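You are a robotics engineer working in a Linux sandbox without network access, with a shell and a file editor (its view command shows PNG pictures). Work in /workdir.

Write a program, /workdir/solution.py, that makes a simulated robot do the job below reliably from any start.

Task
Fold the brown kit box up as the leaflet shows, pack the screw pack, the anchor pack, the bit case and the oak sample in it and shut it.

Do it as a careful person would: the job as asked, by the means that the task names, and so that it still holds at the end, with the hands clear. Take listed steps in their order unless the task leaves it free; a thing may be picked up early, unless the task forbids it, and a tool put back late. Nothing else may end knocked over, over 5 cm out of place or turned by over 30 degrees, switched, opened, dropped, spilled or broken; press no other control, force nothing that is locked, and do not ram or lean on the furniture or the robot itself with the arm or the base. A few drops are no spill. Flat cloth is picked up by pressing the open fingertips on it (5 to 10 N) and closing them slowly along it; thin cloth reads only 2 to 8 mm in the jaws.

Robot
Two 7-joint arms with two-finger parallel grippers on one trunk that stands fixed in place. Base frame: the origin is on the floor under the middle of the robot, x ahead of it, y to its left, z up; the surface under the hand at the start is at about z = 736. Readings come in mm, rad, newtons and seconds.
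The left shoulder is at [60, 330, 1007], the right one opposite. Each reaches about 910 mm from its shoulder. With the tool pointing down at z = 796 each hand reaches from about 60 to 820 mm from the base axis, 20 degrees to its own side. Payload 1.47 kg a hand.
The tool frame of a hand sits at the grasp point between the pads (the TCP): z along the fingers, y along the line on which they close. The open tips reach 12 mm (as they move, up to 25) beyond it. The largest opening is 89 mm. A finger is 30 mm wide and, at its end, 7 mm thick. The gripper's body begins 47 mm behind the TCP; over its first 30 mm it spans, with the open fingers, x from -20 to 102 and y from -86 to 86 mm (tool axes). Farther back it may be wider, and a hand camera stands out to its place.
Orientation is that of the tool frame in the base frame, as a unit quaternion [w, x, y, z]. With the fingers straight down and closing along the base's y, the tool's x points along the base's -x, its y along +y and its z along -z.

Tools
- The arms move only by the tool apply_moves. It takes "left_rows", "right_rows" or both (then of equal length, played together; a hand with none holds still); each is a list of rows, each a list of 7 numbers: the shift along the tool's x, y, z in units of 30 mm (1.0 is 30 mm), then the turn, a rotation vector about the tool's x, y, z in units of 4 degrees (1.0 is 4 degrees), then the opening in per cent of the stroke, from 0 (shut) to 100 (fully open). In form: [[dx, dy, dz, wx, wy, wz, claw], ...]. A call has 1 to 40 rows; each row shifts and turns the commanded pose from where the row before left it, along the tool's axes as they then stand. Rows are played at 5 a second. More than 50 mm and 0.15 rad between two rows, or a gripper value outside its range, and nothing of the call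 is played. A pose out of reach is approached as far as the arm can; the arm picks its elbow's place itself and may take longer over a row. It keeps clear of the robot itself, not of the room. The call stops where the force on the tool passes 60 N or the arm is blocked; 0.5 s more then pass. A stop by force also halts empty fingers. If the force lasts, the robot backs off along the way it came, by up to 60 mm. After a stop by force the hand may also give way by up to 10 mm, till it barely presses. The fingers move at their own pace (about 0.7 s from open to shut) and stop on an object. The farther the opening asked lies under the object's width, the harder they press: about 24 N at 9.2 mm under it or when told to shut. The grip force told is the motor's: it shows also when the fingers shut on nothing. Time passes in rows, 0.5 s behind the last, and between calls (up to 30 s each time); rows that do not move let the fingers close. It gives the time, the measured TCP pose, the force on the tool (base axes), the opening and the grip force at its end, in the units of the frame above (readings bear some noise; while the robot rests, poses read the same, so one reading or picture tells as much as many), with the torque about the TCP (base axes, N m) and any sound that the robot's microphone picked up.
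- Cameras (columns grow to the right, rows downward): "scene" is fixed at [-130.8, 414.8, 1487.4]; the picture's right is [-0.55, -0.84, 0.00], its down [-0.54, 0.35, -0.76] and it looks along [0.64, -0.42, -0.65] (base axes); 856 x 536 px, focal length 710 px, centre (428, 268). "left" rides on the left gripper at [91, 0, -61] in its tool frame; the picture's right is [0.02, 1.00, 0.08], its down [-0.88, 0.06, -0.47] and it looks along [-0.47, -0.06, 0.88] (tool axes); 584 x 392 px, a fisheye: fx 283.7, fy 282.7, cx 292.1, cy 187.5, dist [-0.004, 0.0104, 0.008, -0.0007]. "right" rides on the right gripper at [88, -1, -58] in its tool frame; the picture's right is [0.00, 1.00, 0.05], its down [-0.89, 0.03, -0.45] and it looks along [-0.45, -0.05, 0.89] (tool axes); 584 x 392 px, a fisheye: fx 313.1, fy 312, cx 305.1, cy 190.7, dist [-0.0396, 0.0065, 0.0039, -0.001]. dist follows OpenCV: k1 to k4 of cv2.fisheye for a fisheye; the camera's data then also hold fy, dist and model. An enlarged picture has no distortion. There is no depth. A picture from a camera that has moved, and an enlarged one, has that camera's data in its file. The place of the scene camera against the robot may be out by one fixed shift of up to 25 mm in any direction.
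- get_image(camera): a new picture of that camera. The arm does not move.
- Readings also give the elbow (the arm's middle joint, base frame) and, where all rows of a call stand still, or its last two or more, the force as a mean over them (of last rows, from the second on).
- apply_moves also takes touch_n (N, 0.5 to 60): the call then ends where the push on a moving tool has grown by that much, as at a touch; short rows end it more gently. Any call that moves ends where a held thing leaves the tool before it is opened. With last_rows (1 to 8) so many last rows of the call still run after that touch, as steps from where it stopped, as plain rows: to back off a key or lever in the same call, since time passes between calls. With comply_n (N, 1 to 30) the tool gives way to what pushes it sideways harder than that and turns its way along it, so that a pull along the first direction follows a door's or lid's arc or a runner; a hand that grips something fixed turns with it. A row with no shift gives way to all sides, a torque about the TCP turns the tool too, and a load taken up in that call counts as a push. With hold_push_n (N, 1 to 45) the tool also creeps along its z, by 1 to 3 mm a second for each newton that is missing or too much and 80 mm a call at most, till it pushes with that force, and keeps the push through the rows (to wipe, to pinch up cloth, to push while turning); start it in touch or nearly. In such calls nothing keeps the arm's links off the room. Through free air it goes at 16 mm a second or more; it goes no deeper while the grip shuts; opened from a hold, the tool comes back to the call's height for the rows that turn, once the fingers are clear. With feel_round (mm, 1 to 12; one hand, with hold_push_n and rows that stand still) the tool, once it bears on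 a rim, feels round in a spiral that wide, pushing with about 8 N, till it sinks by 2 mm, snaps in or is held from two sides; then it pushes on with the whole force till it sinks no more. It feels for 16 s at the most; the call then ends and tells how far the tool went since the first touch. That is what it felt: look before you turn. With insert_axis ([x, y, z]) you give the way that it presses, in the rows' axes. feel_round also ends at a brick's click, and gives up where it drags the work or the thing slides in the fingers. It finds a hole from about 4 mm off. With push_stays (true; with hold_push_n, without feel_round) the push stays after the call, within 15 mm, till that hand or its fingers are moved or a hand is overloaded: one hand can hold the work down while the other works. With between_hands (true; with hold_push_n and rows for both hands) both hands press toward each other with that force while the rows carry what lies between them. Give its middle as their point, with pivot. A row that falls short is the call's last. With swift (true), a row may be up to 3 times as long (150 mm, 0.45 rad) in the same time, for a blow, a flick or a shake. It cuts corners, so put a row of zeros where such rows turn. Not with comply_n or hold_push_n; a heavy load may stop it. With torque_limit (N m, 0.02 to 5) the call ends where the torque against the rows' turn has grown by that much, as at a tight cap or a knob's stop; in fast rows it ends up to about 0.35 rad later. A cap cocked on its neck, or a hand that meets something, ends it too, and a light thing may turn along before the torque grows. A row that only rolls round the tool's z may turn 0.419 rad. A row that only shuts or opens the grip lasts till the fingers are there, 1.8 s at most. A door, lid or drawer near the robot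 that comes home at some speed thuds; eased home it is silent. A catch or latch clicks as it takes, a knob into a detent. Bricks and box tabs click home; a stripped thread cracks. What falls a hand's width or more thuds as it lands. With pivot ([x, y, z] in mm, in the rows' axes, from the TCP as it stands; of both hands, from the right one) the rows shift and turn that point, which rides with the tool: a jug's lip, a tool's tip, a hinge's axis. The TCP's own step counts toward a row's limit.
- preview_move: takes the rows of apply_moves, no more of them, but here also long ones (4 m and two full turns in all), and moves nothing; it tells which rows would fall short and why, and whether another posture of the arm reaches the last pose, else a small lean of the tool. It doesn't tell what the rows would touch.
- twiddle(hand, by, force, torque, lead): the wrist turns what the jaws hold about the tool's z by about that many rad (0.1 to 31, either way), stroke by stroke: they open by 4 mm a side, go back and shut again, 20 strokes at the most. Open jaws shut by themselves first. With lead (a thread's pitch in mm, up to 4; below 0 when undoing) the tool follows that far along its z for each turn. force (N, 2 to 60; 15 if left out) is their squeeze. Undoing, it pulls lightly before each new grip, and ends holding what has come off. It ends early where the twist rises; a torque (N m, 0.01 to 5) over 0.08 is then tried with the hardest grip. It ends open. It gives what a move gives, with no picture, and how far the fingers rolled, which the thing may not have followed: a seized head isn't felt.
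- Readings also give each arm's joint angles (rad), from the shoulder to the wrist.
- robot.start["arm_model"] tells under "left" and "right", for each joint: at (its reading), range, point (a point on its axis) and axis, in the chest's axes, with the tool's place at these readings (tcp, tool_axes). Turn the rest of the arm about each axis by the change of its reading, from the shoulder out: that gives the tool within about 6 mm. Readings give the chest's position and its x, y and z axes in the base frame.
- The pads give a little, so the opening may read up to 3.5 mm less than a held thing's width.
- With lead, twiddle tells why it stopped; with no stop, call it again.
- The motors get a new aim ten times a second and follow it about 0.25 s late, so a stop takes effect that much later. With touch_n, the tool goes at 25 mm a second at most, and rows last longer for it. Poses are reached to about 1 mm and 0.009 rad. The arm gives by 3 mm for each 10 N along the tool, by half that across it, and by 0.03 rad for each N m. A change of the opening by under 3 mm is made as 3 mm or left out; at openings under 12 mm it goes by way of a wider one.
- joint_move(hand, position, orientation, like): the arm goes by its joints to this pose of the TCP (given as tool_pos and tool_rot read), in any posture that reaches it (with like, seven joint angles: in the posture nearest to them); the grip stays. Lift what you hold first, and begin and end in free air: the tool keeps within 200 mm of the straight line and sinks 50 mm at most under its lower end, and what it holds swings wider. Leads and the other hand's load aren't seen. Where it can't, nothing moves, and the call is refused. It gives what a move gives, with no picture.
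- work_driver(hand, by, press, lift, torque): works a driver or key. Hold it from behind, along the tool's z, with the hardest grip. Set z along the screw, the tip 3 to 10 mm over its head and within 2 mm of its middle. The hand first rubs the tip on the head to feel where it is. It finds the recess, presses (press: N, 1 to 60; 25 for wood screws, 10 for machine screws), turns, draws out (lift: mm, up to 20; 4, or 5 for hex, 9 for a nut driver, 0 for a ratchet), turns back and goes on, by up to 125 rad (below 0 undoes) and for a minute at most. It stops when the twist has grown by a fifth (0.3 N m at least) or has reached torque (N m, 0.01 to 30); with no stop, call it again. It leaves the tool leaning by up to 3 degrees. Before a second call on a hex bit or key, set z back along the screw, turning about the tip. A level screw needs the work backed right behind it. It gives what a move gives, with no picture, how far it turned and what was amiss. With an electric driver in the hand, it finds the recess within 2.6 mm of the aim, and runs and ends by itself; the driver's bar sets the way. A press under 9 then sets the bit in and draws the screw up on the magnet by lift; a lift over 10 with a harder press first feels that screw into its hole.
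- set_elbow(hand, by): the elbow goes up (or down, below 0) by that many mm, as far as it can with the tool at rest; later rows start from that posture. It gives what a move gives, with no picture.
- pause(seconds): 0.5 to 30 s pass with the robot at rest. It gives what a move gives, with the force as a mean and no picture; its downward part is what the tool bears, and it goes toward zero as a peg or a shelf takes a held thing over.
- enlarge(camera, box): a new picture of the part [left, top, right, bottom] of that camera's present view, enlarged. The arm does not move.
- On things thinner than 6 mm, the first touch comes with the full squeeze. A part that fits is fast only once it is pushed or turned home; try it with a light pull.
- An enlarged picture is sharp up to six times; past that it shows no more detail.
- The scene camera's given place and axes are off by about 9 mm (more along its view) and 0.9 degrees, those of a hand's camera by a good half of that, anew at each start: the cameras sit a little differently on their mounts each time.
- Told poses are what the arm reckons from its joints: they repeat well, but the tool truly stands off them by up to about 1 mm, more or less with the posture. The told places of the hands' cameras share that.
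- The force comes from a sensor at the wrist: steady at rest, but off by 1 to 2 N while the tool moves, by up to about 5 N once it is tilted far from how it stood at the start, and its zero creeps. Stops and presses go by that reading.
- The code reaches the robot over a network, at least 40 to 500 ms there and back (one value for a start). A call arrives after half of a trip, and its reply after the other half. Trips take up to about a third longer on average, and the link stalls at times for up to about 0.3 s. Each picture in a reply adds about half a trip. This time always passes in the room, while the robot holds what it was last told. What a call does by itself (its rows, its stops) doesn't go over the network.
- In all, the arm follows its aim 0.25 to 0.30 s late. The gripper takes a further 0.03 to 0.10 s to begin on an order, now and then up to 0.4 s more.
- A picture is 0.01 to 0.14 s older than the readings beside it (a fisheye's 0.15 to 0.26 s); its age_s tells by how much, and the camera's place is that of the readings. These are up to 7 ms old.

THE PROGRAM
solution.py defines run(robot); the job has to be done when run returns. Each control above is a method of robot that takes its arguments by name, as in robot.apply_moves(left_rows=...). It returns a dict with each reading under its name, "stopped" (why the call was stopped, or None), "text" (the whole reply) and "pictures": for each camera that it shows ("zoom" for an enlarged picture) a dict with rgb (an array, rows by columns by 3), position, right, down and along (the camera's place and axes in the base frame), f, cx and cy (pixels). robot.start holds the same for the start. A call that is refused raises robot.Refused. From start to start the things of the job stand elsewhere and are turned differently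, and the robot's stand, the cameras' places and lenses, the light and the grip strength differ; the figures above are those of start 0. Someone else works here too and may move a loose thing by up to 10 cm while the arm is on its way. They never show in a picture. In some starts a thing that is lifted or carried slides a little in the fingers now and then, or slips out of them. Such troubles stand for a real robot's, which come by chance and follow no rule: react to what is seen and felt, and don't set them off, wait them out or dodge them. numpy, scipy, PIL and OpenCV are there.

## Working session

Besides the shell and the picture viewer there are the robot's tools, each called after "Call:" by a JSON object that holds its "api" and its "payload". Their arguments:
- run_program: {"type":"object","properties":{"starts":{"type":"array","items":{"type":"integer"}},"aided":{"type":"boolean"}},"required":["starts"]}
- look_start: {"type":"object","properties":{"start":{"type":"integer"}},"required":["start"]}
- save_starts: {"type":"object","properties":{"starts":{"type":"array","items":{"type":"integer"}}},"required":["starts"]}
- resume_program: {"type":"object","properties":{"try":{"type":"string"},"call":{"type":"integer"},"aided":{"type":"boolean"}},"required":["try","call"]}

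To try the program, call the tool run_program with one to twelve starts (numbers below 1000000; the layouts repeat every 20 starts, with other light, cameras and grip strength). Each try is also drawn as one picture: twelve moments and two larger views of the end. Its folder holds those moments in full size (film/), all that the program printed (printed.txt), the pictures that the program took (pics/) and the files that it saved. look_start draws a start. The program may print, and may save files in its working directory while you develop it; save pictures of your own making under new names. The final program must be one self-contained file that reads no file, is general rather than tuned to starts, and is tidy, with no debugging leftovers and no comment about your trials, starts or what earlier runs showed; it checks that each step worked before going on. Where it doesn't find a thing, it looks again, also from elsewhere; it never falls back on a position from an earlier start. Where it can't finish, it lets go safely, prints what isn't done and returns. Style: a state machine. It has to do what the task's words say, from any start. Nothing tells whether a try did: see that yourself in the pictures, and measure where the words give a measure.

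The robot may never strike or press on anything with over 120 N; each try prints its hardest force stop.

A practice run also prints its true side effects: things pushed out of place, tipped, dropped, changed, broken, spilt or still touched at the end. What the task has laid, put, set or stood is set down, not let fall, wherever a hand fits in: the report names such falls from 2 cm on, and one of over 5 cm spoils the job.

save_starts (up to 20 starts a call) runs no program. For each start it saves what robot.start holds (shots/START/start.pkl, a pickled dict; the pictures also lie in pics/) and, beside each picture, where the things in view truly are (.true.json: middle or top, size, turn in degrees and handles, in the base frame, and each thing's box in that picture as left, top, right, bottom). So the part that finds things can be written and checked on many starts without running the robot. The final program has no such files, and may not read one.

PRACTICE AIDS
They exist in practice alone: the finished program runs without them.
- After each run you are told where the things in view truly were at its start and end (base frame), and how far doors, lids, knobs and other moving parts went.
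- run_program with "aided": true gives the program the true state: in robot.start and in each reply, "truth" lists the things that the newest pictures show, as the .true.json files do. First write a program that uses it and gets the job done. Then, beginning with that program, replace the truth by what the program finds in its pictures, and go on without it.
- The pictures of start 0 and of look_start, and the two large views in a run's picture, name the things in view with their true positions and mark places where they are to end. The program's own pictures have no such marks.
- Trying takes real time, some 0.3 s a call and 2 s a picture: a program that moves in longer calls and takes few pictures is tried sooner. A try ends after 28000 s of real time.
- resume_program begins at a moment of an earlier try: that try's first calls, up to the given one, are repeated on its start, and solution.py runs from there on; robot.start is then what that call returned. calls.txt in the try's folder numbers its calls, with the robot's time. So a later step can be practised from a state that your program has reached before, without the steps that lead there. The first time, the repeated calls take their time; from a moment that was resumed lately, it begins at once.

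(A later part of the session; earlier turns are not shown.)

Call:
{"api": "run_program", "payload": {"starts": [0,1,2,3,4,5,6,7,28,9], "aided": true}}

```text
start 0: the program ran to its end; ended at 20 s after 12 calls; force stops 0; side effects: none; picture: runs/043_start0/film.png
truly, at the start (base frame, mm): brown kit box middle [477.0, 32.0, 738.0], turned 141.0 degrees; screw pack middle [778.0, -273.0, 745.0], turned 60.0 degrees; brown kit box inside top [476.0, 31.0, 739.0], turned 141.0 degrees; anchor pack middle [453.0, 421.0, 746.0], turned -161.0 degrees; bit case middle [550.0, 312.0, 746.0], turned 163.0 degrees; oak sample middle [588.0, -276.0, 745.0], turned -9.0 degrees; brown kit box right front ear middle [442.0, 198.0, 738.0], turned to -0.0 degrees (shut 90.0, open 0.0); brown kit box inner wall middle [582.0, 160.0, 738.0], turned to -0.0 degrees (shut 90.0, open 0.0); brown kit box wall top middle [563.0, 137.0, 738.0], turned to -0.0 degrees (shut 90.0, open 0.0); brown kit box front wall middle [544.0, 114.0, 738.0], turned to -0.0 degrees (shut 90.0, open 0.0); brown kit box right side middle [374.0, 116.0, 738.0], turned to 0.0 degrees (shut 90.0, open 0.0); brown kit box right back ear middle [308.0, 35.0, 738.0], turned to 0.0 degrees (shut 90.0, open 0.0); brown kit box left front ear middle [647.0, 29.0, 738.0], turned to -0.0 degrees (shut 90.0, open 0.0); brown kit box back wall middle [410.0, -50.0, 738.0], turned to -0.0 degrees (shut 90.0, open 0.0); brown kit box left side middle [580.0, -53.0, 738.0], turned to 0.0 degrees (shut 90.0, open 0.0)
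truly, at the end (base frame, mm): brown kit box middle [477.0, 32.0, 738.0], turned 141.0 degrees; screw pack middle [778.0, -273.0, 745.0], turned 60.0 degrees; brown kit box inside top [476.0, 31.0, 739.0], turned 141.0 degrees; anchor pack middle [453.0, 421.0, 746.0], turned -161.0 degrees; bit case middle [550.0, 312.0, 746.0], turned 163.0 degrees; oak sample middle [588.0, -276.0, 745.0], turned -9.0 degrees; brown kit box right front ear middle [442.0, 198.0, 738.0], turned to -0.0 degrees (shut 90.0, open 0.0); brown kit box left back ear middle [513.0, -134.0, 738.0], turned to 0.0 degrees (shut 90.0, open 0.0); brown kit box back wall middle [410.0, -50.0, 738.0], turned to -0.0 degrees (shut 90.0, open 0.0); brown kit box front wall middle [544.0, 114.0, 738.0], turned to -0.0 degrees (shut 90.0, open 0.0); brown kit box wall top middle [563.0, 137.0, 738.0], turned to -0.0 degrees (shut 90.0, open 0.0); brown kit box left side middle [580.0, -53.0, 738.0], turned to 0.0 degrees (shut 90.0, open 0.0); brown kit box inner wall middle [582.0, 160.0, 738.0], turned to -0.0 degrees (shut 90.0, open 0.0); brown kit box right side middle [374.0, 116.0, 738.0], turned to 0.0 degrees (shut 90.0, open 0.0); brown kit box left lid wing middle [439.0, -208.0, 738.0], turned to 0.0 degrees (shut 90.0, open 0.0); brown kit box lid middle [346.0, -127.0, 738.0], turned to -0.0 degrees (shut 90.0, open 0.0)
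truly, parts that move: brown kit box right front ear turns from 90 (shut) to 0 (open) degrees: -0 at the start, -0 to -0 on the way, -0 at the end; brown kit box inner wall turns from 90 (shut) to 0 (open) degrees: -0 at the start, -0 to -0 on the way, -0 at the end; brown kit box wall top turns from 90 (shut) to 0 (open) degrees: -0 at the start, -0 to -0 on the way, -0 at the end; brown kit box front wall turns from 90 (shut) to 0 (open) degrees: -0 at the start, -0 to -0 on the way, -0 at the end; brown kit box right side turns from 90 (shut) to 0 (open) degrees: 0 at the start, 0 to 0 on the way, 0 at the end; brown kit box right back ear turns from 90 (shut) to 0 (open) degrees: 0 at the start, 0 to 0 on the way, 0 at the end; brown kit box left front ear turns from 90 (shut) to 0 (open) degrees: -0 at the start, -0 to -0 on the way, -0 at the end; brown kit box back wall turns from 90 (shut) to 0 (open) degrees: -0 at the start, -0 to -0 on the way, -0 at the end

start 1: the program ran to its end; ended at 24 s after 12 calls; force stops 0; side effects: none; picture: runs/043_start1/film.png
truly, at the start (base frame, mm): brown kit box middle [535.0, 29.0, 737.0], turned -168.0 degrees; screw pack middle [786.0, 353.0, 745.0], turned 152.0 degrees; brown kit box inside top [535.0, 28.0, 738.0], turned -168.0 degrees; anchor pack middle [709.0, -367.0, 744.0], turned 114.0 degrees; bit case middle [467.0, 385.0, 744.0], turned 109.0 degrees; oak sample middle [549.0, -371.0, 744.0], turned -49.0 degrees; brown kit box right lid wing middle [457.0, -199.0, 737.0], turned to 0.0 degrees (shut 90.0, open 0.0); brown kit box right back ear middle [425.0, -100.0, 737.0], turned to 0.0 degrees (shut 90.0, open 0.0); brown kit box right front ear middle [383.0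, 106.0, 737.0], turned to -0.0 degrees (shut 90.0, open 0.0); brown kit box lid middle [576.0, -171.0, 737.0], turned to 0.0 degrees (shut 90.0, open 0.0); brown kit box right side middle [404.0, 2.0, 737.0], turned to 0.0 degrees (shut 90.0, open 0.0); brown kit box back wall middle [556.0, -74.0, 737.0], turned to -0.0 degrees (shut 90.0, open 0.0); brown kit box wall top middle [507.0, 161.0, 737.0], turned to -0.0 degrees (shut 90.0, open 0.0); brown kit box front wall middle [513.0, 132.0, 737.0], turned to -0.0 degrees (shut 90.0, open 0.0); brown kit box inner wall middle [501.0, 189.0, 737.0], turned to -0.0 degrees (shut 90.0, open 0.0); brown kit box lid flap middle [595.0, -265.0, 737.0], turned to 0.0 degrees (shut 90.0, open 0.0)
truly, at the end (base frame, mm): brown kit box middle [535.0, 29.0, 737.0], turned -168.0 degrees; screw pack middle [786.0, 353.0, 745.0], turned 152.0 degrees; brown kit box inside top [535.0, 28.0, 738.0], turned -168.0 degrees; anchor pack middle [709.0, -367.0, 744.0], turned 114.0 degrees; bit case middle [467.0, 385.0, 744.0], turned 109.0 degrees; oak sample middle [549.0, -371.0, 744.0], turned -49.0 degrees; brown kit box inner wall middle [501.0, 189.0, 737.0], turned to -0.0 degrees (shut 90.0, open 0.0); brown kit box wall top middle [507.0, 161.0, 737.0], turned to -0.0 degrees (shut 90.0, open 0.0); brown kit box right back ear middle [425.0, -100.0, 737.0], turned to 0.0 degrees (shut 90.0, open 0.0); brown kit box front wall middle [513.0, 132.0, 737.0], turned to -0.0 degrees (shut 90.0, open 0.0); brown kit box back wall middle [556.0, -74.0, 737.0], turned to -0.0 degrees (shut 90.0, open 0.0); brown kit box right side middle [404.0, 2.0, 737.0], turned to 0.0 degrees (shut 90.0, open 0.0); brown kit box right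 lid wing middle [457.0, -199.0, 737.0], turned to 0.0 degrees (shut 90.0, open 0.0); brown kit box right front ear middle [383.0, 106.0, 737.0], turned to -0.0 degrees (shut 90.0, open 0.0); brown kit box lid middle [576.0, -171.0, 737.0], turned to 0.0 degrees (shut 90.0, open 0.0); brown kit box left front ear middle [643.0, 160.0, 737.0], turned to -0.0 degrees (shut 90.0, open 0.0)
truly, parts that move: brown kit box right lid wing turns from 90 (shut) to 0 (open) degrees: 0 at the start, 0 to 0 on the way, 0 at the end; brown kit box right back ear turns from 90 (shut) to 0 (open) degrees: 0 at the start, 0 to 0 on the way, 0 at the end; brown kit box right front ear turns from 90 (shut) to 0 (open) degrees: -0 at the start, -0 to -0 on the way, -0 at the end; brown kit box lid turns from 90 (shut) to 0 (open) degrees: 0 at the start, 0 to 0 on the way, 0 at the end; brown kit box right side turns from 90 (shut) to 0 (open) degrees: 0 at the start, 0 to 0 on the way, 0 at the end; brown kit box back wall turns from 90 (shut) to 0 (open) degrees: -0 at the start, -0 to -0 on the way, -0 at the end; brown kit box wall top turns from 90 (shut) to 0 (open) degrees: -0 at the start, -0 to -0 on the way, -0 at the end; brown kit box front wall turns from 90 (shut) to 0 (open) degrees: -0 at the start, -0 to -0 on the way, -0 at the end

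start 2: the program ran to its end; ended at 23 s after 12 calls; force stops 0; side effects: none; picture: runs/043_start2/film.png
truly, at the start (base frame, mm): brown kit box middle [498.0, 156.0, 748.0], turned -167.0 degrees; screw pack middle [618.0, -263.0, 756.0], turned -82.0 degrees; brown kit box inside top [498.0, 155.0, 749.0], turned -167.0 degrees; anchor pack middle [641.0, 471.0, 756.0], turned -150.0 degrees; bit case middle [451.0, -201.0, 754.0], turned 8.0 degrees; oak sample middle [553.0, 408.0, 755.0], turned -153.0 degrees; brown kit box right lid wing middle [426.0, -73.0, 748.0], turned to 0.0 degrees (shut 90.0, open 0.0); brown kit box lid flap middle [565.0, -136.0, 748.0], turned to 0.0 degrees (shut 90.0, open 0.0); brown kit box lid middle [544.0, -43.0, 748.0], turned to 0.0 degrees (shut 90.0, open 0.0); brown kit box right back ear middle [394.0, 25.0, 748.0], turned to 0.0 degrees (shut 90.0, open 0.0); brown kit box back wall middle [521.0, 54.0, 748.0], turned to -0.0 degrees (shut 90.0, open 0.0); brown kit box right front ear middle [345.0, 234.0, 748.0], turned to -0.0 degrees (shut 90.0, open 0.0); brown kit box left lid wing middle [663.0, -19.0, 748.0], turned to 0.0 degrees (shut 90.0, open 0.0); brown kit box wall top middle [469.0, 284.0, 748.0], turned to -0.0 degrees (shut 90.0, open 0.0); brown kit box inner wall middle [463.0, 308.0, 748.0], turned to -0.0 degrees (shut 90.0, open 0.0); brown kit box front wall middle [474.0, 259.0, 748.0], turned to -0.0 degrees (shut 90.0, open 0.0)
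truly, at the end (base frame, mm): brown kit box middle [498.0, 156.0, 748.0], turned -167.0 degrees; screw pack middle [618.0, -263.0, 756.0], turned -82.0 degrees; brown kit box inside top [498.0, 155.0, 749.0], turned -167.0 degrees; anchor pack middle [641.0, 471.0, 756.0], turned -150.0 degrees; bit case middle [451.0, -201.0, 754.0], turned 8.0 degrees; oak sample middle [553.0, 408.0, 755.0], turned -153.0 degrees; brown kit box right lid wing middle [426.0, -73.0, 748.0], turned to 0.0 degrees (shut 90.0, open 0.0); brown kit box front wall middle [474.0, 259.0, 748.0], turned to -0.0 degrees (shut 90.0, open 0.0); brown kit box lid middle [544.0, -43.0, 748.0], turned to 0.0 degrees (shut 90.0, open 0.0); brown kit box lid flap middle [565.0, -136.0, 748.0], turned to 0.0 degrees (shut 90.0, open 0.0); brown kit box wall top middle [469.0, 284.0, 748.0], turned to -0.0 degrees (shut 90.0, open 0.0); brown kit box right side middle [370.0, 127.0, 748.0], turned to 0.0 degrees (shut 90.0, open 0.0); brown kit box inner wall middle [463.0, 308.0, 748.0], turned to -0.0 degrees (shut 90.0, open 0.0); brown kit box back wall middle [521.0, 54.0, 748.0], turned to -0.0 degrees (shut 90.0, open 0.0); brown kit box right back ear middle [394.0, 25.0, 748.0], turned to 0.0 degrees (shut 90.0, open 0.0); brown kit box right front ear middle [345.0, 234.0, 748.0], turned to -0.0 degrees (shut 90.0, open 0.0)
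truly, parts that move: brown kit box right lid wing turns from 90 (shut) to 0 (open) degrees: 0 at the start, 0 to 0 on the way, 0 at the end; brown kit box lid flap turns from 90 (shut) to 0 (open) degrees: 0 at the start, 0 to 0 on the way, 0 at the end; brown kit box lid turns from 90 (shut) to 0 (open) degrees: 0 at the start, 0 to 0 on the way, 0 at the end; brown kit box right back ear turns from 90 (shut) to 0 (open) degrees: 0 at the start, 0 to 0 on the way, 0 at the end; brown kit box back wall turns from 90 (shut) to 0 (open) degrees: -0 at the start, -0 to -0 on the way, -0 at the end; brown kit box right front ear turns from 90 (shut) to 0 (open) degrees: -0 at the start, -0 to -0 on the way, -0 at the end; brown kit box left lid wing turns from 90 (shut) to 0 (open) degrees: 0 at the start, 0 to 0 on the way, 0 at the end; brown kit box wall top turns from 90 (shut) to 0 (open) degrees: -0 at the start, -0 to -0 on the way, -0 at the end

start 3: the program ran to its end; ended at 26 s after 12 calls; force stops 0; side effects: none; picture: runs/043_start3/film.png
truly, at the start (base frame, mm): brown kit box middle [485.0, 91.0, 748.0], turned -168.0 degrees; screw pack middle [857.0, -294.0, 755.0], turned 70.0 degrees; brown kit box inside top [486.0, 90.0, 749.0], turned -168.0 degrees; anchor pack middle [483.0, 365.0, 756.0], turned -35.0 degrees; bit case middle [580.0, -437.0, 754.0], turned -143.0 degrees; oak sample middle [514.0, 511.0, 755.0], turned 24.0 degrees; brown kit box wall top middle [458.0, 221.0, 748.0], turned to -0.0 degrees (shut 90.0, open 0.0); brown kit box front wall middle [463.0, 196.0, 748.0], turned to -0.0 degrees (shut 90.0, open 0.0); brown kit box inner wall middle [453.0, 246.0, 748.0], turned to 0.0 degrees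 (shut 90.0, open 0.0); brown kit box left front ear middle [586.0, 226.0, 748.0], turned to -0.0 degrees (shut 90.0, open 0.0); brown kit box right front ear middle [339.0, 173.0, 748.0], turned to -0.0 degrees (shut 90.0, open 0.0); brown kit box left side middle [609.0, 118.0, 748.0], turned to 0.0 degrees (shut 90.0, open 0.0); brown kit box right side middle [362.0, 65.0, 748.0], turned to 0.0 degrees (shut 90.0, open 0.0); brown kit box right back ear middle [384.0, -39.0, 748.0], turned to 0.0 degrees (shut 90.0, open 0.0); brown kit box right lid wing middle [415.0, -139.0, 748.0], turned to 0.0 degrees (shut 90.0, open 0.0); brown kit box back wall middle [508.0, -13.0, 748.0], turned to -0.0 degrees (shut 90.0, open 0.0)
truly, at the end (base frame, mm): brown kit box middle [485.0, 91.0, 748.0], turned -168.0 degrees; screw pack middle [857.0, -294.0, 755.0], turned 70.0 degrees; brown kit box inside top [486.0, 90.0, 749.0], turned -168.0 degrees; anchor pack middle [483.0, 365.0, 756.0], turned -35.0 degrees; bit case middle [580.0, -437.0, 754.0], turned -143.0 degrees; oak sample middle [514.0, 511.0, 755.0], turned 24.0 degrees; brown kit box front wall middle [463.0, 196.0, 748.0], turned to -0.0 degrees (shut 90.0, open 0.0); brown kit box wall top middle [458.0, 221.0, 748.0], turned to -0.0 degrees (shut 90.0, open 0.0); brown kit box lid middle [529.0, -112.0, 748.0], turned to 0.0 degrees (shut 90.0, open 0.0); brown kit box inner wall middle [453.0, 246.0, 748.0], turned to 0.0 degrees (shut 90.0, open 0.0); brown kit box back wall middle [508.0, -13.0, 748.0], turned to -0.0 degrees (shut 90.0, open 0.0); brown kit box right lid wing middle [415.0, -139.0, 748.0], turned to 0.0 degrees (shut 90.0, open 0.0); brown kit box right back ear middle [384.0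, -39.0, 748.0], turned to 0.0 degrees (shut 90.0, open 0.0); brown kit box left front ear middle [586.0, 226.0, 748.0], turned to -0.0 degrees (shut 90.0, open 0.0); brown kit box lid flap middle [549.0, -207.0, 748.0], turned to 0.0 degrees (shut 90.0, open 0.0); brown kit box right front ear middle [339.0, 173.0, 748.0], turned to -0.0 degrees (shut 90.0, open 0.0)
truly, parts that move: brown kit box wall top turns from 90 (shut) to 0 (open) degrees: -0 at the start, -0 to -0 on the way, -0 at the end; brown kit box front wall turns from 90 (shut) to 0 (open) degrees: -0 at the start, -0 to -0 on the way, -0 at the end; brown kit box inner wall turns from 90 (shut) to 0 (open) degrees: 0 at the start, 0 to 0 on the way, 0 at the end; brown kit box left front ear turns from 90 (shut) to 0 (open) degrees: -0 at the start, -0 to -0 on the way, -0 at the end; brown kit box right front ear turns from 90 (shut) to 0 (open) degrees: -0 at the start, -0 to -0 on the way, -0 at the end; brown kit box left side turns from 90 (shut) to 0 (open) degrees: 0 at the start, 0 to 0 on the way, 0 at the end; brown kit box right side turns from 90 (shut) to 0 (open) degrees: 0 at the start, 0 to 0 on the way, 0 at the end; brown kit box right back ear turns from 90 (shut) to 0 (open) degrees: 0 at the start, 0 to 0 on the way, 0 at the end

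start 4: the program ran to its end; ended at 21 s after 12 calls; force stops 0; side effects: none; picture: runs/043_start4/film.png
truly, at the start (base frame, mm): brown kit box middle [631.0, -71.0, 748.0], turned 3.0 degrees; screw pack middle [603.0, -355.0, 756.0], turned -3.0 degrees; brown kit box inside top [631.0, -70.0, 749.0], turned 3.0 degrees; anchor pack middle [503.0, -345.0, 756.0], turned 78.0 degrees; bit case middle [512.0, 363.0, 755.0], turned 66.0 degrees; oak sample middle [887.0, 219.0, 755.0], turned 4.0 degrees; brown kit box left front ear middle [512.0, -177.0, 748.0], turned to -0.0 degrees (shut 90.0, open 0.0); brown kit box left side middle [508.0, -77.0, 748.0], turned to 0.0 degrees (shut 90.0, open 0.0); brown kit box left lid wing middle [509.0, 120.0, 748.0], turned to 0.0 degrees (shut 90.0, open 0.0); brown kit box wall top middle [637.0, -198.0, 748.0], turned to -0.0 degrees (shut 90.0, open 0.0); brown kit box front wall middle [636.0, -170.0, 748.0], turned to -0.0 degrees (shut 90.0, open 0.0); brown kit box inner wall middle [638.0, -226.0, 748.0], turned to -0.0 degrees (shut 90.0, open 0.0); brown kit box left back ear middle [503.0, 22.0, 748.0], turned to 0.0 degrees (shut 90.0, open 0.0); brown kit box lid middle [622.0, 122.0, 748.0], turned to 0.0 degrees (shut 90.0, open 0.0); brown kit box lid flap middle [618.0, 211.0, 748.0], turned to 0.0 degrees (shut 90.0, open 0.0); brown kit box back wall middle [627.0, 28.0, 748.0], turned to -0.0 degrees (shut 90.0, open 0.0)
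truly, at the end (base frame, mm): brown kit box middle [631.0, -71.0, 748.0], turned 3.0 degrees; screw pack middle [603.0, -355.0, 756.0], turned -3.0 degrees; brown kit box inside top [631.0, -70.0, 749.0], turned 3.0 degrees; anchor pack middle [503.0, -345.0, 756.0], turned 78.0 degrees; bit case middle [512.0, 363.0, 755.0], turned 66.0 degrees; oak sample middle [887.0, 219.0, 755.0], turned 4.0 degrees; brown kit box left side middle [508.0, -77.0, 748.0], turned to 0.0 degrees (shut 90.0, open 0.0); brown kit box left lid wing middle [509.0, 120.0, 748.0], turned to 0.0 degrees (shut 90.0, open 0.0); brown kit box left front ear middle [512.0, -177.0, 748.0], turned to -0.0 degrees (shut 90.0, open 0.0); brown kit box left back ear middle [503.0, 22.0, 748.0], turned to 0.0 degrees (shut 90.0, open 0.0); brown kit box lid flap middle [618.0, 211.0, 748.0], turned to 0.0 degrees (shut 90.0, open 0.0); brown kit box lid middle [622.0, 122.0, 748.0], turned to 0.0 degrees (shut 90.0, open 0.0); brown kit box front wall middle [636.0, -170.0, 748.0], turned to -0.0 degrees (shut 90.0, open 0.0); brown kit box back wall middle [627.0, 28.0, 748.0], turned to -0.0 degrees (shut 90.0, open 0.0); brown kit box wall top middle [637.0, -198.0, 748.0], turned to -0.0 degrees (shut 90.0, open 0.0); brown kit box inner wall middle [638.0, -226.0, 748.0], turned to -0.0 degrees (shut 90.0, open 0.0)
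truly, parts that move: brown kit box left front ear turns from 90 (shut) to 0 (open) degrees: -0 at the start, -0 to -0 on the way, -0 at the end; brown kit box left side turns from 90 (shut) to 0 (open) degrees: 0 at the start, 0 to 0 on the way, 0 at the end; brown kit box left lid wing turns from 90 (shut) to 0 (open) degrees: 0 at the start, 0 to 0 on the way, 0 at the end; brown kit box wall top turns from 90 (shut) to 0 (open) degrees: -0 at the start, -0 to -0 on the way, -0 at the end; brown kit box front wall turns from 90 (shut) to 0 (open) degrees: -0 at the start, -0 to -0 on the way, -0 at the end; brown kit box inner wall turns from 90 (shut) to 0 (open) degrees: -0 at the start, -0 to -0 on the way, -0 at the end; brown kit box left back ear turns from 90 (shut) to 0 (open) degrees: 0 at the start, 0 to 0 on the way, 0 at the end; brown kit box lid turns from 90 (shut) to 0 (open) degrees: 0 at the start, 0 to 0 on the way, 0 at the end

start 5: the program ran to its end; ended at 21 s after 12 calls; force stops 0; side effects: none; picture: runs/043_start5/film.png
truly, at the start (base frame, mm): brown kit box middle [469.0, -77.0, 743.0], turned 25.0 degrees; screw pack middle [498.0, -368.0, 751.0], turned -87.0 degrees; brown kit box inside top [468.0, -76.0, 744.0], turned 25.0 degrees; anchor pack middle [392.0, 409.0, 750.0], turned -83.0 degrees; bit case middle [636.0, -404.0, 749.0], turned -64.0 degrees; oak sample middle [581.0, 394.0, 750.0], turned -132.0 degrees; brown kit box right lid wing middle [493.0, 163.0, 743.0], turned to 0.0 degrees (shut 90.0, open 0.0); brown kit box right back ear middle [546.0, 74.0, 743.0], turned to 0.0 degrees (shut 90.0, open 0.0); brown kit box left front ear middle [394.0, -232.0, 743.0], turned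 to -0.0 degrees (shut 90.0, open 0.0); brown kit box front wall middle [513.0, -173.0, 743.0], turned to -0.0 degrees (shut 90.0, open 0.0); brown kit box left side middle [348.0, -133.0, 743.0], turned to 0.0 degrees (shut 90.0, open 0.0); brown kit box wall top middle [525.0, -198.0, 743.0], turned to -0.0 degrees (shut 90.0, open 0.0); brown kit box inner wall middle [536.0, -222.0, 743.0], turned to -0.0 degrees (shut 90.0, open 0.0); brown kit box right side middle [590.0, -21.0, 743.0], turned to 0.0 degrees (shut 90.0, open 0.0); brown kit box lid middle [383.0, 109.0, 743.0], turned to -0.0 degrees (shut 90.0, open 0.0); brown kit box left back ear middle [304.0, -38.0, 743.0], turned to 0.0 degrees (shut 90.0, open 0.0)
truly, at the end (base frame, mm): brown kit box middle [469.0, -77.0, 743.0], turned 25.0 degrees; screw pack middle [498.0, -368.0, 751.0], turned -87.0 degrees; brown kit box inside top [468.0, -76.0, 744.0], turned 25.0 degrees; anchor pack middle [392.0, 409.0, 750.0], turned -83.0 degrees; bit case middle [636.0, -404.0, 749.0], turned -64.0 degrees; oak sample middle [581.0, 394.0, 750.0], turned -132.0 degrees; brown kit box right lid wing middle [493.0, 163.0, 743.0], turned to 0.0 degrees (shut 90.0, open 0.0); brown kit box front wall middle [513.0, -173.0, 743.0], turned to -0.0 degrees (shut 90.0, open 0.0); brown kit box back wall middle [425.0, 18.0, 743.0], turned to -0.0 degrees (shut 90.0, open 0.0); brown kit box wall top middle [525.0, -198.0, 743.0], turned to -0.0 degrees (shut 90.0, open 0.0); brown kit box lid middle [383.0, 109.0, 743.0], turned to -0.0 degrees (shut 90.0, open 0.0); brown kit box right side middle [590.0, -21.0, 743.0], turned to 0.0 degrees (shut 90.0, open 0.0); brown kit box right back ear middle [546.0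, 74.0, 743.0], turned to 0.0 degrees (shut 90.0, open 0.0); brown kit box lid flap middle [342.0, 196.0, 743.0], turned to 0.0 degrees (shut 90.0, open 0.0); brown kit box left side middle [348.0, -133.0, 743.0], turned to 0.0 degrees (shut 90.0, open 0.0); brown kit box inner wall middle [536.0, -222.0, 743.0], turned to -0.0 degrees (shut 90.0, open 0.0)
truly, parts that move: brown kit box right lid wing turns from 90 (shut) to 0 (open) degrees: 0 at the start, 0 to 0 on the way, 0 at the end; brown kit box right back ear turns from 90 (shut) to 0 (open) degrees: 0 at the start, 0 to 0 on the way, 0 at the end; brown kit box left front ear turns from 90 (shut) to 0 (open) degrees: -0 at the start, -0 to -0 on the way, -0 at the end; brown kit box front wall turns from 90 (shut) to 0 (open) degrees: -0 at the start, -0 to -0 on the way, -0 at the end; brown kit box left side turns from 90 (shut) to 0 (open) degrees: 0 at the start, 0 to 0 on the way, 0 at the end; brown kit box wall top turns from 90 (shut) to 0 (open) degrees: -0 at the start, -0 to -0 on the way, -0 at the end; brown kit box inner wall turns from 90 (shut) to 0 (open) degrees: -0 at the start, -0 to -0 on the way, -0 at the end; brown kit box right side turns from 90 (shut) to 0 (open) degrees: 0 at the start, 0 to 0 on the way, 0 at the end

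start 6: the program ran to its end; ended at 21 s after 12 calls; force stops 0; side effects: none; picture: runs/043_start6/film.png
truly, at the start (base frame, mm): brown kit box middle [442.0, 105.0, 751.0], turned 156.0 degrees; screw pack middle [453.0, -406.0, 758.0], turned 65.0 degrees; brown kit box inside top [441.0, 104.0, 753.0], turned 156.0 degrees; anchor pack middle [479.0, 351.0, 759.0], turned -14.0 degrees; bit case middle [378.0, -266.0, 759.0], turned 27.0 degrees; oak sample middle [591.0, 391.0, 759.0], turned -157.0 degrees; brown kit box left lid wing middle [476.0, -122.0, 751.0], turned to 0.0 degrees (shut 90.0, open 0.0); brown kit box lid middle [363.0, -68.0, 751.0], turned to -0.0 degrees (shut 90.0, open 0.0); brown kit box left back ear middle [525.0, -39.0, 751.0], turned to 0.0 degrees (shut 90.0, open 0.0); brown kit box front wall middle [482.0, 194.0, 751.0], turned to -0.0 degrees (shut 90.0, open 0.0); brown kit box wall top middle [493.0, 219.0, 751.0], turned to -0.0 degrees (shut 90.0, open 0.0); brown kit box right front ear middle [360.0, 253.0, 751.0], turned to -0.0 degrees (shut 90.0, open 0.0); brown kit box lid flap middle [327.0, -148.0, 751.0], turned to 0.0 degrees (shut 90.0, open 0.0); brown kit box inner wall middle [504.0, 243.0, 751.0], turned to -0.0 degrees (shut 90.0, open 0.0); brown kit box back wall middle [401.0, 16.0, 751.0], turned to -0.0 degrees (shut 90.0, open 0.0); brown kit box right side middle [318.0, 161.0, 751.0], turned to 0.0 degrees (shut 90.0, open 0.0)
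truly, at the end (base frame, mm): brown kit box middle [442.0, 105.0, 751.0], turned 156.0 degrees; screw pack middle [453.0, -406.0, 758.0], turned 65.0 degrees; brown kit box inside top [441.0, 104.0, 753.0], turned 156.0 degrees; anchor pack middle [479.0, 351.0, 759.0], turned -14.0 degrees; bit case middle [378.0, -266.0, 759.0], turned 27.0 degrees; oak sample middle [591.0, 391.0, 759.0], turned -157.0 degrees; brown kit box front wall middle [482.0, 194.0, 751.0], turned to -0.0 degrees (shut 90.0, open 0.0); brown kit box wall top middle [493.0, 219.0, 751.0], turned to -0.0 degrees (shut 90.0, open 0.0); brown kit box left lid wing middle [476.0, -122.0, 751.0], turned to 0.0 degrees (shut 90.0, open 0.0); brown kit box inner wall middle [504.0, 243.0, 751.0], turned to -0.0 degrees (shut 90.0, open 0.0); brown kit box left back ear middle [525.0, -39.0, 751.0], turned to 0.0 degrees (shut 90.0, open 0.0); brown kit box lid middle [363.0, -68.0, 751.0], turned to -0.0 degrees (shut 90.0, open 0.0); brown kit box back wall middle [401.0, 16.0, 751.0], turned to -0.0 degrees (shut 90.0, open 0.0); brown kit box left front ear middle [607.0, 142.0, 751.0], turned to -0.0 degrees (shut 90.0, open 0.0); brown kit box right front ear middle [360.0, 253.0, 751.0], turned to -0.0 degrees (shut 90.0, open 0.0); brown kit box left side middle [565.0, 49.0, 751.0], turned to 0.0 degrees (shut 90.0, open 0.0)
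truly, parts that move: brown kit box left lid wing turns from 90 (shut) to 0 (open) degrees: 0 at the start, 0 to 0 on the way, 0 at the end; brown kit box lid turns from 90 (shut) to 0 (open) degrees: -0 at the start, -0 to -0 on the way, -0 at the end; brown kit box left back ear turns from 90 (shut) to 0 (open) degrees: 0 at the start, 0 to 0 on the way, 0 at the end; brown kit box front wall turns from 90 (shut) to 0 (open) degrees: -0 at the start, -0 to -0 on the way, -0 at the end; brown kit box wall top turns from 90 (shut) to 0 (open) degrees: -0 at the start, -0 to -0 on the way, -0 at the end; brown kit box right front ear turns from 90 (shut) to 0 (open) degrees: -0 at the start, -0 to -0 on the way, -0 at the end; brown kit box lid flap turns from 90 (shut) to 0 (open) degrees: 0 at the start, 0 to 0 on the way, 0 at the end; brown kit box inner wall turns from 90 (shut) to 0 (open) degrees: -0 at the start, -0 to -0 on the way, -0 at the end

start 7: the program ran to its end; ended at 21 s after 12 calls; force stops 0; side effects: none; picture: runs/043_start7/film.png
truly, at the start (base frame, mm): brown kit box middle [412.0, 17.0, 749.0], turned -174.0 degrees; screw pack middle [368.0, 461.0, 756.0], turned 68.0 degrees; brown kit box inside top [412.0, 15.0, 751.0], turned -174.0 degrees; anchor pack middle [508.0, -349.0, 757.0], turned 48.0 degrees; bit case middle [779.0, -264.0, 756.0], turned -19.0 degrees; oak sample middle [351.0, 278.0, 757.0], turned 75.0 degrees; brown kit box inner wall middle [397.0, 171.0, 749.0], turned to 0.0 degrees (shut 90.0, open 0.0); brown kit box wall top middle [400.0, 145.0, 749.0], turned to -0.0 degrees (shut 90.0, open 0.0); brown kit box front wall middle [402.0, 119.0, 749.0], turned to -0.0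 degrees (shut 90.0, open 0.0); brown kit box left front ear middle [525.0, 133.0, 749.0], turned to -0.0 degrees (shut 90.0, open 0.0); brown kit box lid middle [431.0, -182.0, 749.0], turned to 0.0 degrees (shut 90.0, open 0.0); brown kit box back wall middle [422.0, -85.0, 749.0], turned to -0.0 degrees (shut 90.0, open 0.0); brown kit box left lid wing middle [545.0, -173.0, 749.0], turned to 0.0 degrees (shut 90.0, open 0.0); brown kit box right front ear middle [278.0, 110.0, 749.0], turned to -0.0 degrees (shut 90.0, open 0.0); brown kit box left back ear middle [545.0, -72.0, 749.0], turned to 0.0 degrees (shut 90.0, open 0.0); brown kit box lid flap middle [440.0, -274.0, 749.0], turned to 0.0 degrees (shut 90.0, open 0.0)
truly, at the end (base frame, mm): brown kit box middle [412.0, 17.0, 749.0], turned -174.0 degrees; screw pack middle [368.0, 461.0, 756.0], turned 68.0 degrees; brown kit box inside top [412.0, 15.0, 751.0], turned -174.0 degrees; anchor pack middle [508.0, -349.0, 757.0], turned 48.0 degrees; bit case middle [779.0, -264.0, 756.0], turned -19.0 degrees; oak sample middle [351.0, 278.0, 757.0], turned 75.0 degrees; brown kit box back wall middle [422.0, -85.0, 749.0], turned to -0.0 degrees (shut 90.0, open 0.0); brown kit box left back ear middle [545.0, -72.0, 749.0], turned to 0.0 degrees (shut 90.0, open 0.0); brown kit box left front ear middle [525.0, 133.0, 749.0], turned to -0.0 degrees (shut 90.0, open 0.0); brown kit box inner wall middle [397.0, 171.0, 749.0], turned to 0.0 degrees (shut 90.0, open 0.0); brown kit box wall top middle [400.0, 145.0, 749.0], turned to -0.0 degrees (shut 90.0, open 0.0); brown kit box front wall middle [402.0, 119.0, 749.0], turned to -0.0 degrees (shut 90.0, open 0.0); brown kit box lid middle [431.0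, -182.0, 749.0], turned to 0.0 degrees (shut 90.0, open 0.0); brown kit box left lid wing middle [545.0, -173.0, 749.0], turned to 0.0 degrees (shut 90.0, open 0.0); brown kit box left side middle [536.0, 29.0, 749.0], turned to 0.0 degrees (shut 90.0, open 0.0); brown kit box right back ear middle [298.0, -96.0, 749.0], turned to 0.0 degrees (shut 90.0, open 0.0)
truly, parts that move: brown kit box inner wall turns from 90 (shut) to 0 (open) degrees: 0 at the start, 0 to 0 on the way, 0 at the end; brown kit box wall top turns from 90 (shut) to 0 (open) degrees: -0 at the start, -0 to -0 on the way, -0 at the end; brown kit box front wall turns from 90 (shut) to 0 (open) degrees: -0 at the start, -0 to -0 on the way, -0 at the end; brown kit box left front ear turns from 90 (shut) to 0 (open) degrees: -0 at the start, -0 to -0 on the way, -0 at the end; brown kit box lid turns from 90 (shut) to 0 (open) degrees: 0 at the start, 0 to 0 on the way, 0 at the end; brown kit box back wall turns from 90 (shut) to 0 (open) degrees: -0 at the start, -0 to -0 on the way, -0 at the end; brown kit box left lid wing turns from 90 (shut) to 0 (open) degrees: 0 at the start, 0 to 0 on the way, 0 at the end; brown kit box right front ear turns from 90 (shut) to 0 (open) degrees: -0 at the start, -0 to -0 on the way, -0 at the end

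start 28: the program ran to its end; ended at 21 s after 12 calls; force stops 0; side effects: none; picture: runs/043_start28/film.png
truly, at the start (base frame, mm): brown kit box middle [464.0, 28.0, 741.0], turned 180.0 degrees; screw pack middle [437.0, 307.0, 749.0], turned 26.0 degrees; brown kit box inside top [464.0, 26.0, 743.0], turned 180.0 degrees; anchor pack middle [544.0, -363.0, 750.0], turned -73.0 degrees; bit case middle [624.0, -342.0, 749.0], turned 81.0 degrees; oak sample middle [663.0, 338.0, 749.0], turned -96.0 degrees; brown kit box inner wall middle [464.0, 184.0, 741.0], turned to -0.0 degrees (shut 90.0, open 0.0); brown kit box wall top middle [464.0, 157.0, 741.0], turned to -0.0 degrees (shut 90.0, open 0.0); brown kit box front wall middle [464.0, 129.0, 741.0], turned to -0.0 degrees (shut 90.0, open 0.0); brown kit box left front ear middle [596.0, 131.0, 741.0], turned to -0.0 degrees (shut 90.0, open 0.0); brown kit box right front ear middle [332.0, 132.0, 741.0], turned to -0.0 degrees (shut 90.0, open 0.0); brown kit box lid middle [463.0, -170.0, 741.0], turned to 0.0 degrees (shut 90.0, open 0.0); brown kit box lid flap middle [463.0, -261.0, 741.0], turned to 0.0 degrees (shut 90.0, open 0.0); brown kit box back wall middle [463.0, -74.0, 741.0], turned to -0.0 degrees (shut 90.0, open 0.0); brown kit box left lid wing middle [585.0, -173.0, 741.0], turned to 0.0 degrees (shut 90.0, open 0.0); brown kit box right lid wing middle [342.0, -173.0, 741.0], turned to 0.0 degrees (shut 90.0, open 0.0)
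truly, at the end (base frame, mm): brown kit box middle [464.0, 28.0, 741.0], turned 180.0 degrees; screw pack middle [437.0, 307.0, 749.0], turned 26.0 degrees; brown kit box inside top [464.0, 26.0, 743.0], turned 180.0 degrees; anchor pack middle [544.0, -363.0, 750.0], turned -73.0 degrees; bit case middle [624.0, -342.0, 749.0], turned 81.0 degrees; oak sample middle [663.0, 338.0, 749.0], turned -96.0 degrees; brown kit box inner wall middle [464.0, 184.0, 741.0], turned to -0.0 degrees (shut 90.0, open 0.0); brown kit box back wall middle [463.0, -74.0, 741.0], turned to -0.0 degrees (shut 90.0, open 0.0); brown kit box wall top middle [464.0, 157.0, 741.0], turned to -0.0 degrees (shut 90.0, open 0.0); brown kit box front wall middle [464.0, 129.0, 741.0], turned to -0.0 degrees (shut 90.0, open 0.0); brown kit box lid middle [463.0, -170.0, 741.0], turned to 0.0 degrees (shut 90.0, open 0.0); brown kit box left back ear middle [595.0, -73.0, 741.0], turned to 0.0 degrees (shut 90.0, open 0.0); brown kit box left front ear middle [596.0, 131.0, 741.0], turned to -0.0 degrees (shut 90.0, open 0.0); brown kit box left lid wing middle [585.0, -173.0, 741.0], turned to 0.0 degrees (shut 90.0, open 0.0); brown kit box right back ear middle [332.0, -73.0, 741.0], turned to 0.0 degrees (shut 90.0, open 0.0); brown kit box right front ear middle [332.0, 132.0, 741.0], turned to -0.0 degrees (shut 90.0, open 0.0)
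truly, parts that move: brown kit box inner wall turns from 90 (shut) to 0 (open) degrees: -0 at the start, -0 to -0 on the way, -0 at the end; brown kit box wall top turns from 90 (shut) to 0 (open) degrees: -0 at the start, -0 to -0 on the way, -0 at the end; brown kit box front wall turns from 90 (shut) to 0 (open) degrees: -0 at the start, -0 to -0 on the way, -0 at the end; brown kit box left front ear turns from 90 (shut) to 0 (open) degrees: -0 at the start, -0 to -0 on the way, -0 at the end; brown kit box right front ear turns from 90 (shut) to 0 (open) degrees: -0 at the start, -0 to -0 on the way, -0 at the end; brown kit box lid turns from 90 (shut) to 0 (open) degrees: 0 at the start, 0 to 0 on the way, 0 at the end; brown kit box lid flap turns from 90 (shut) to 0 (open) degrees: 0 at the start, 0 to 0 on the way, 0 at the end; brown kit box back wall turns from 90 (shut) to 0 (open) degrees: -0 at the start, -0 to -0 on the way, -0 at the end

start 9: the program ran to its end; ended at 18 s after 12 calls; force stops 0; side effects: none; picture: runs/043_start9/film.png
truly, at the start (base frame, mm): brown kit box middle [612.0, 43.0, 751.0], turned 171.0 degrees; screw pack middle [568.0, -360.0, 759.0], turned -109.0 degrees; brown kit box inside top [611.0, 41.0, 753.0], turned 171.0 degrees; anchor pack middle [488.0, 306.0, 758.0], turned 123.0 degrees; bit case middle [734.0, -392.0, 758.0], turned -176.0 degrees; oak sample middle [679.0, 296.0, 759.0], turned -111.0 degrees; brown kit box right front ear middle [504.0, 163.0, 751.0], turned to -0.0 degrees (shut 90.0, open 0.0); brown kit box right side middle [488.0, 63.0, 751.0], turned to 0.0 degrees (shut 90.0, open 0.0); brown kit box wall top middle [631.0, 167.0, 751.0], turned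 to -0.0 degrees (shut 90.0, open 0.0); brown kit box inner wall middle [636.0, 193.0, 751.0], turned to 0.0 degrees (shut 90.0, open 0.0); brown kit box front wall middle [627.0, 141.0, 751.0], turned to -0.0 degrees (shut 90.0, open 0.0); brown kit box right back ear middle [472.0, -34.0, 751.0], turned to 0.0 degrees (shut 90.0, open 0.0)
truly, at the end (base frame, mm): brown kit box middle [612.0, 43.0, 751.0], turned 171.0 degrees; screw pack middle [568.0, -360.0, 759.0], turned -109.0 degrees; brown kit box inside top [611.0, 41.0, 753.0], turned 171.0 degrees; anchor pack middle [488.0, 306.0, 758.0], turned 123.0 degrees; bit case middle [734.0, -392.0, 758.0], turned -176.0 degrees; oak sample middle [679.0, 296.0, 759.0], turned -111.0 degrees; brown kit box right front ear middle [504.0, 163.0, 751.0], turned to -0.0 degrees (shut 90.0, open 0.0); brown kit box right back ear middle [472.0, -34.0, 751.0], turned to 0.0 degrees (shut 90.0, open 0.0); brown kit box right lid wing middle [467.0, -131.0, 751.0], turned to 0.0 degrees (shut 90.0, open 0.0); brown kit box lid middle [581.0, -147.0, 751.0], turned to 0.0 degrees (shut 90.0, open 0.0); brown kit box back wall middle [596.0, -54.0, 751.0], turned to -0.0 degrees (shut 90.0, open 0.0); brown kit box right side middle [488.0, 63.0, 751.0], turned to 0.0 degrees (shut 90.0, open 0.0); brown kit box wall top middle [631.0, 167.0, 751.0], turned to -0.0 degrees (shut 90.0, open 0.0); brown kit box front wall middle [627.0, 141.0, 751.0], turned to -0.0 degrees (shut 90.0, open 0.0); brown kit box inner wall middle [636.0, 193.0, 751.0], turned to 0.0 degrees (shut 90.0, open 0.0); brown kit box lid flap middle [567.0, -235.0, 751.0], turned to 0.0 degrees (shut 90.0, open 0.0)
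truly, parts that move: brown kit box right front ear turns from 90 (shut) to 0 (open) degrees: -0 at the start, -0 to -0 on the way, -0 at the end; brown kit box right side turns from 90 (shut) to 0 (open) degrees: 0 at the start, 0 to 0 on the way, 0 at the end; brown kit box wall top turns from 90 (shut) to 0 (open) degrees: -0 at the start, -0 to -0 on the way, -0 at the end; brown kit box inner wall turns from 90 (shut) to 0 (open) degrees: 0 at the start, 0 to 0 on the way, 0 at the end; brown kit box front wall turns from 90 (shut) to 0 (open) degrees: -0 at the start, -0 to -0 on the way, -0 at the end; brown kit box right back ear turns from 90 (shut) to 0 (open) degrees: 0 at the start, 0 to 0 on the way, 0 at the end; brown kit box left front ear turns from 90 (shut) to 0 (open) degrees: -0 at the start, -0 to -0 on the way, -0 at the end; brown kit box right lid wing turns from 90 (shut) to 0 (open) degrees: 0 at the start, 0 to 0 on the way, 0 at the end
```

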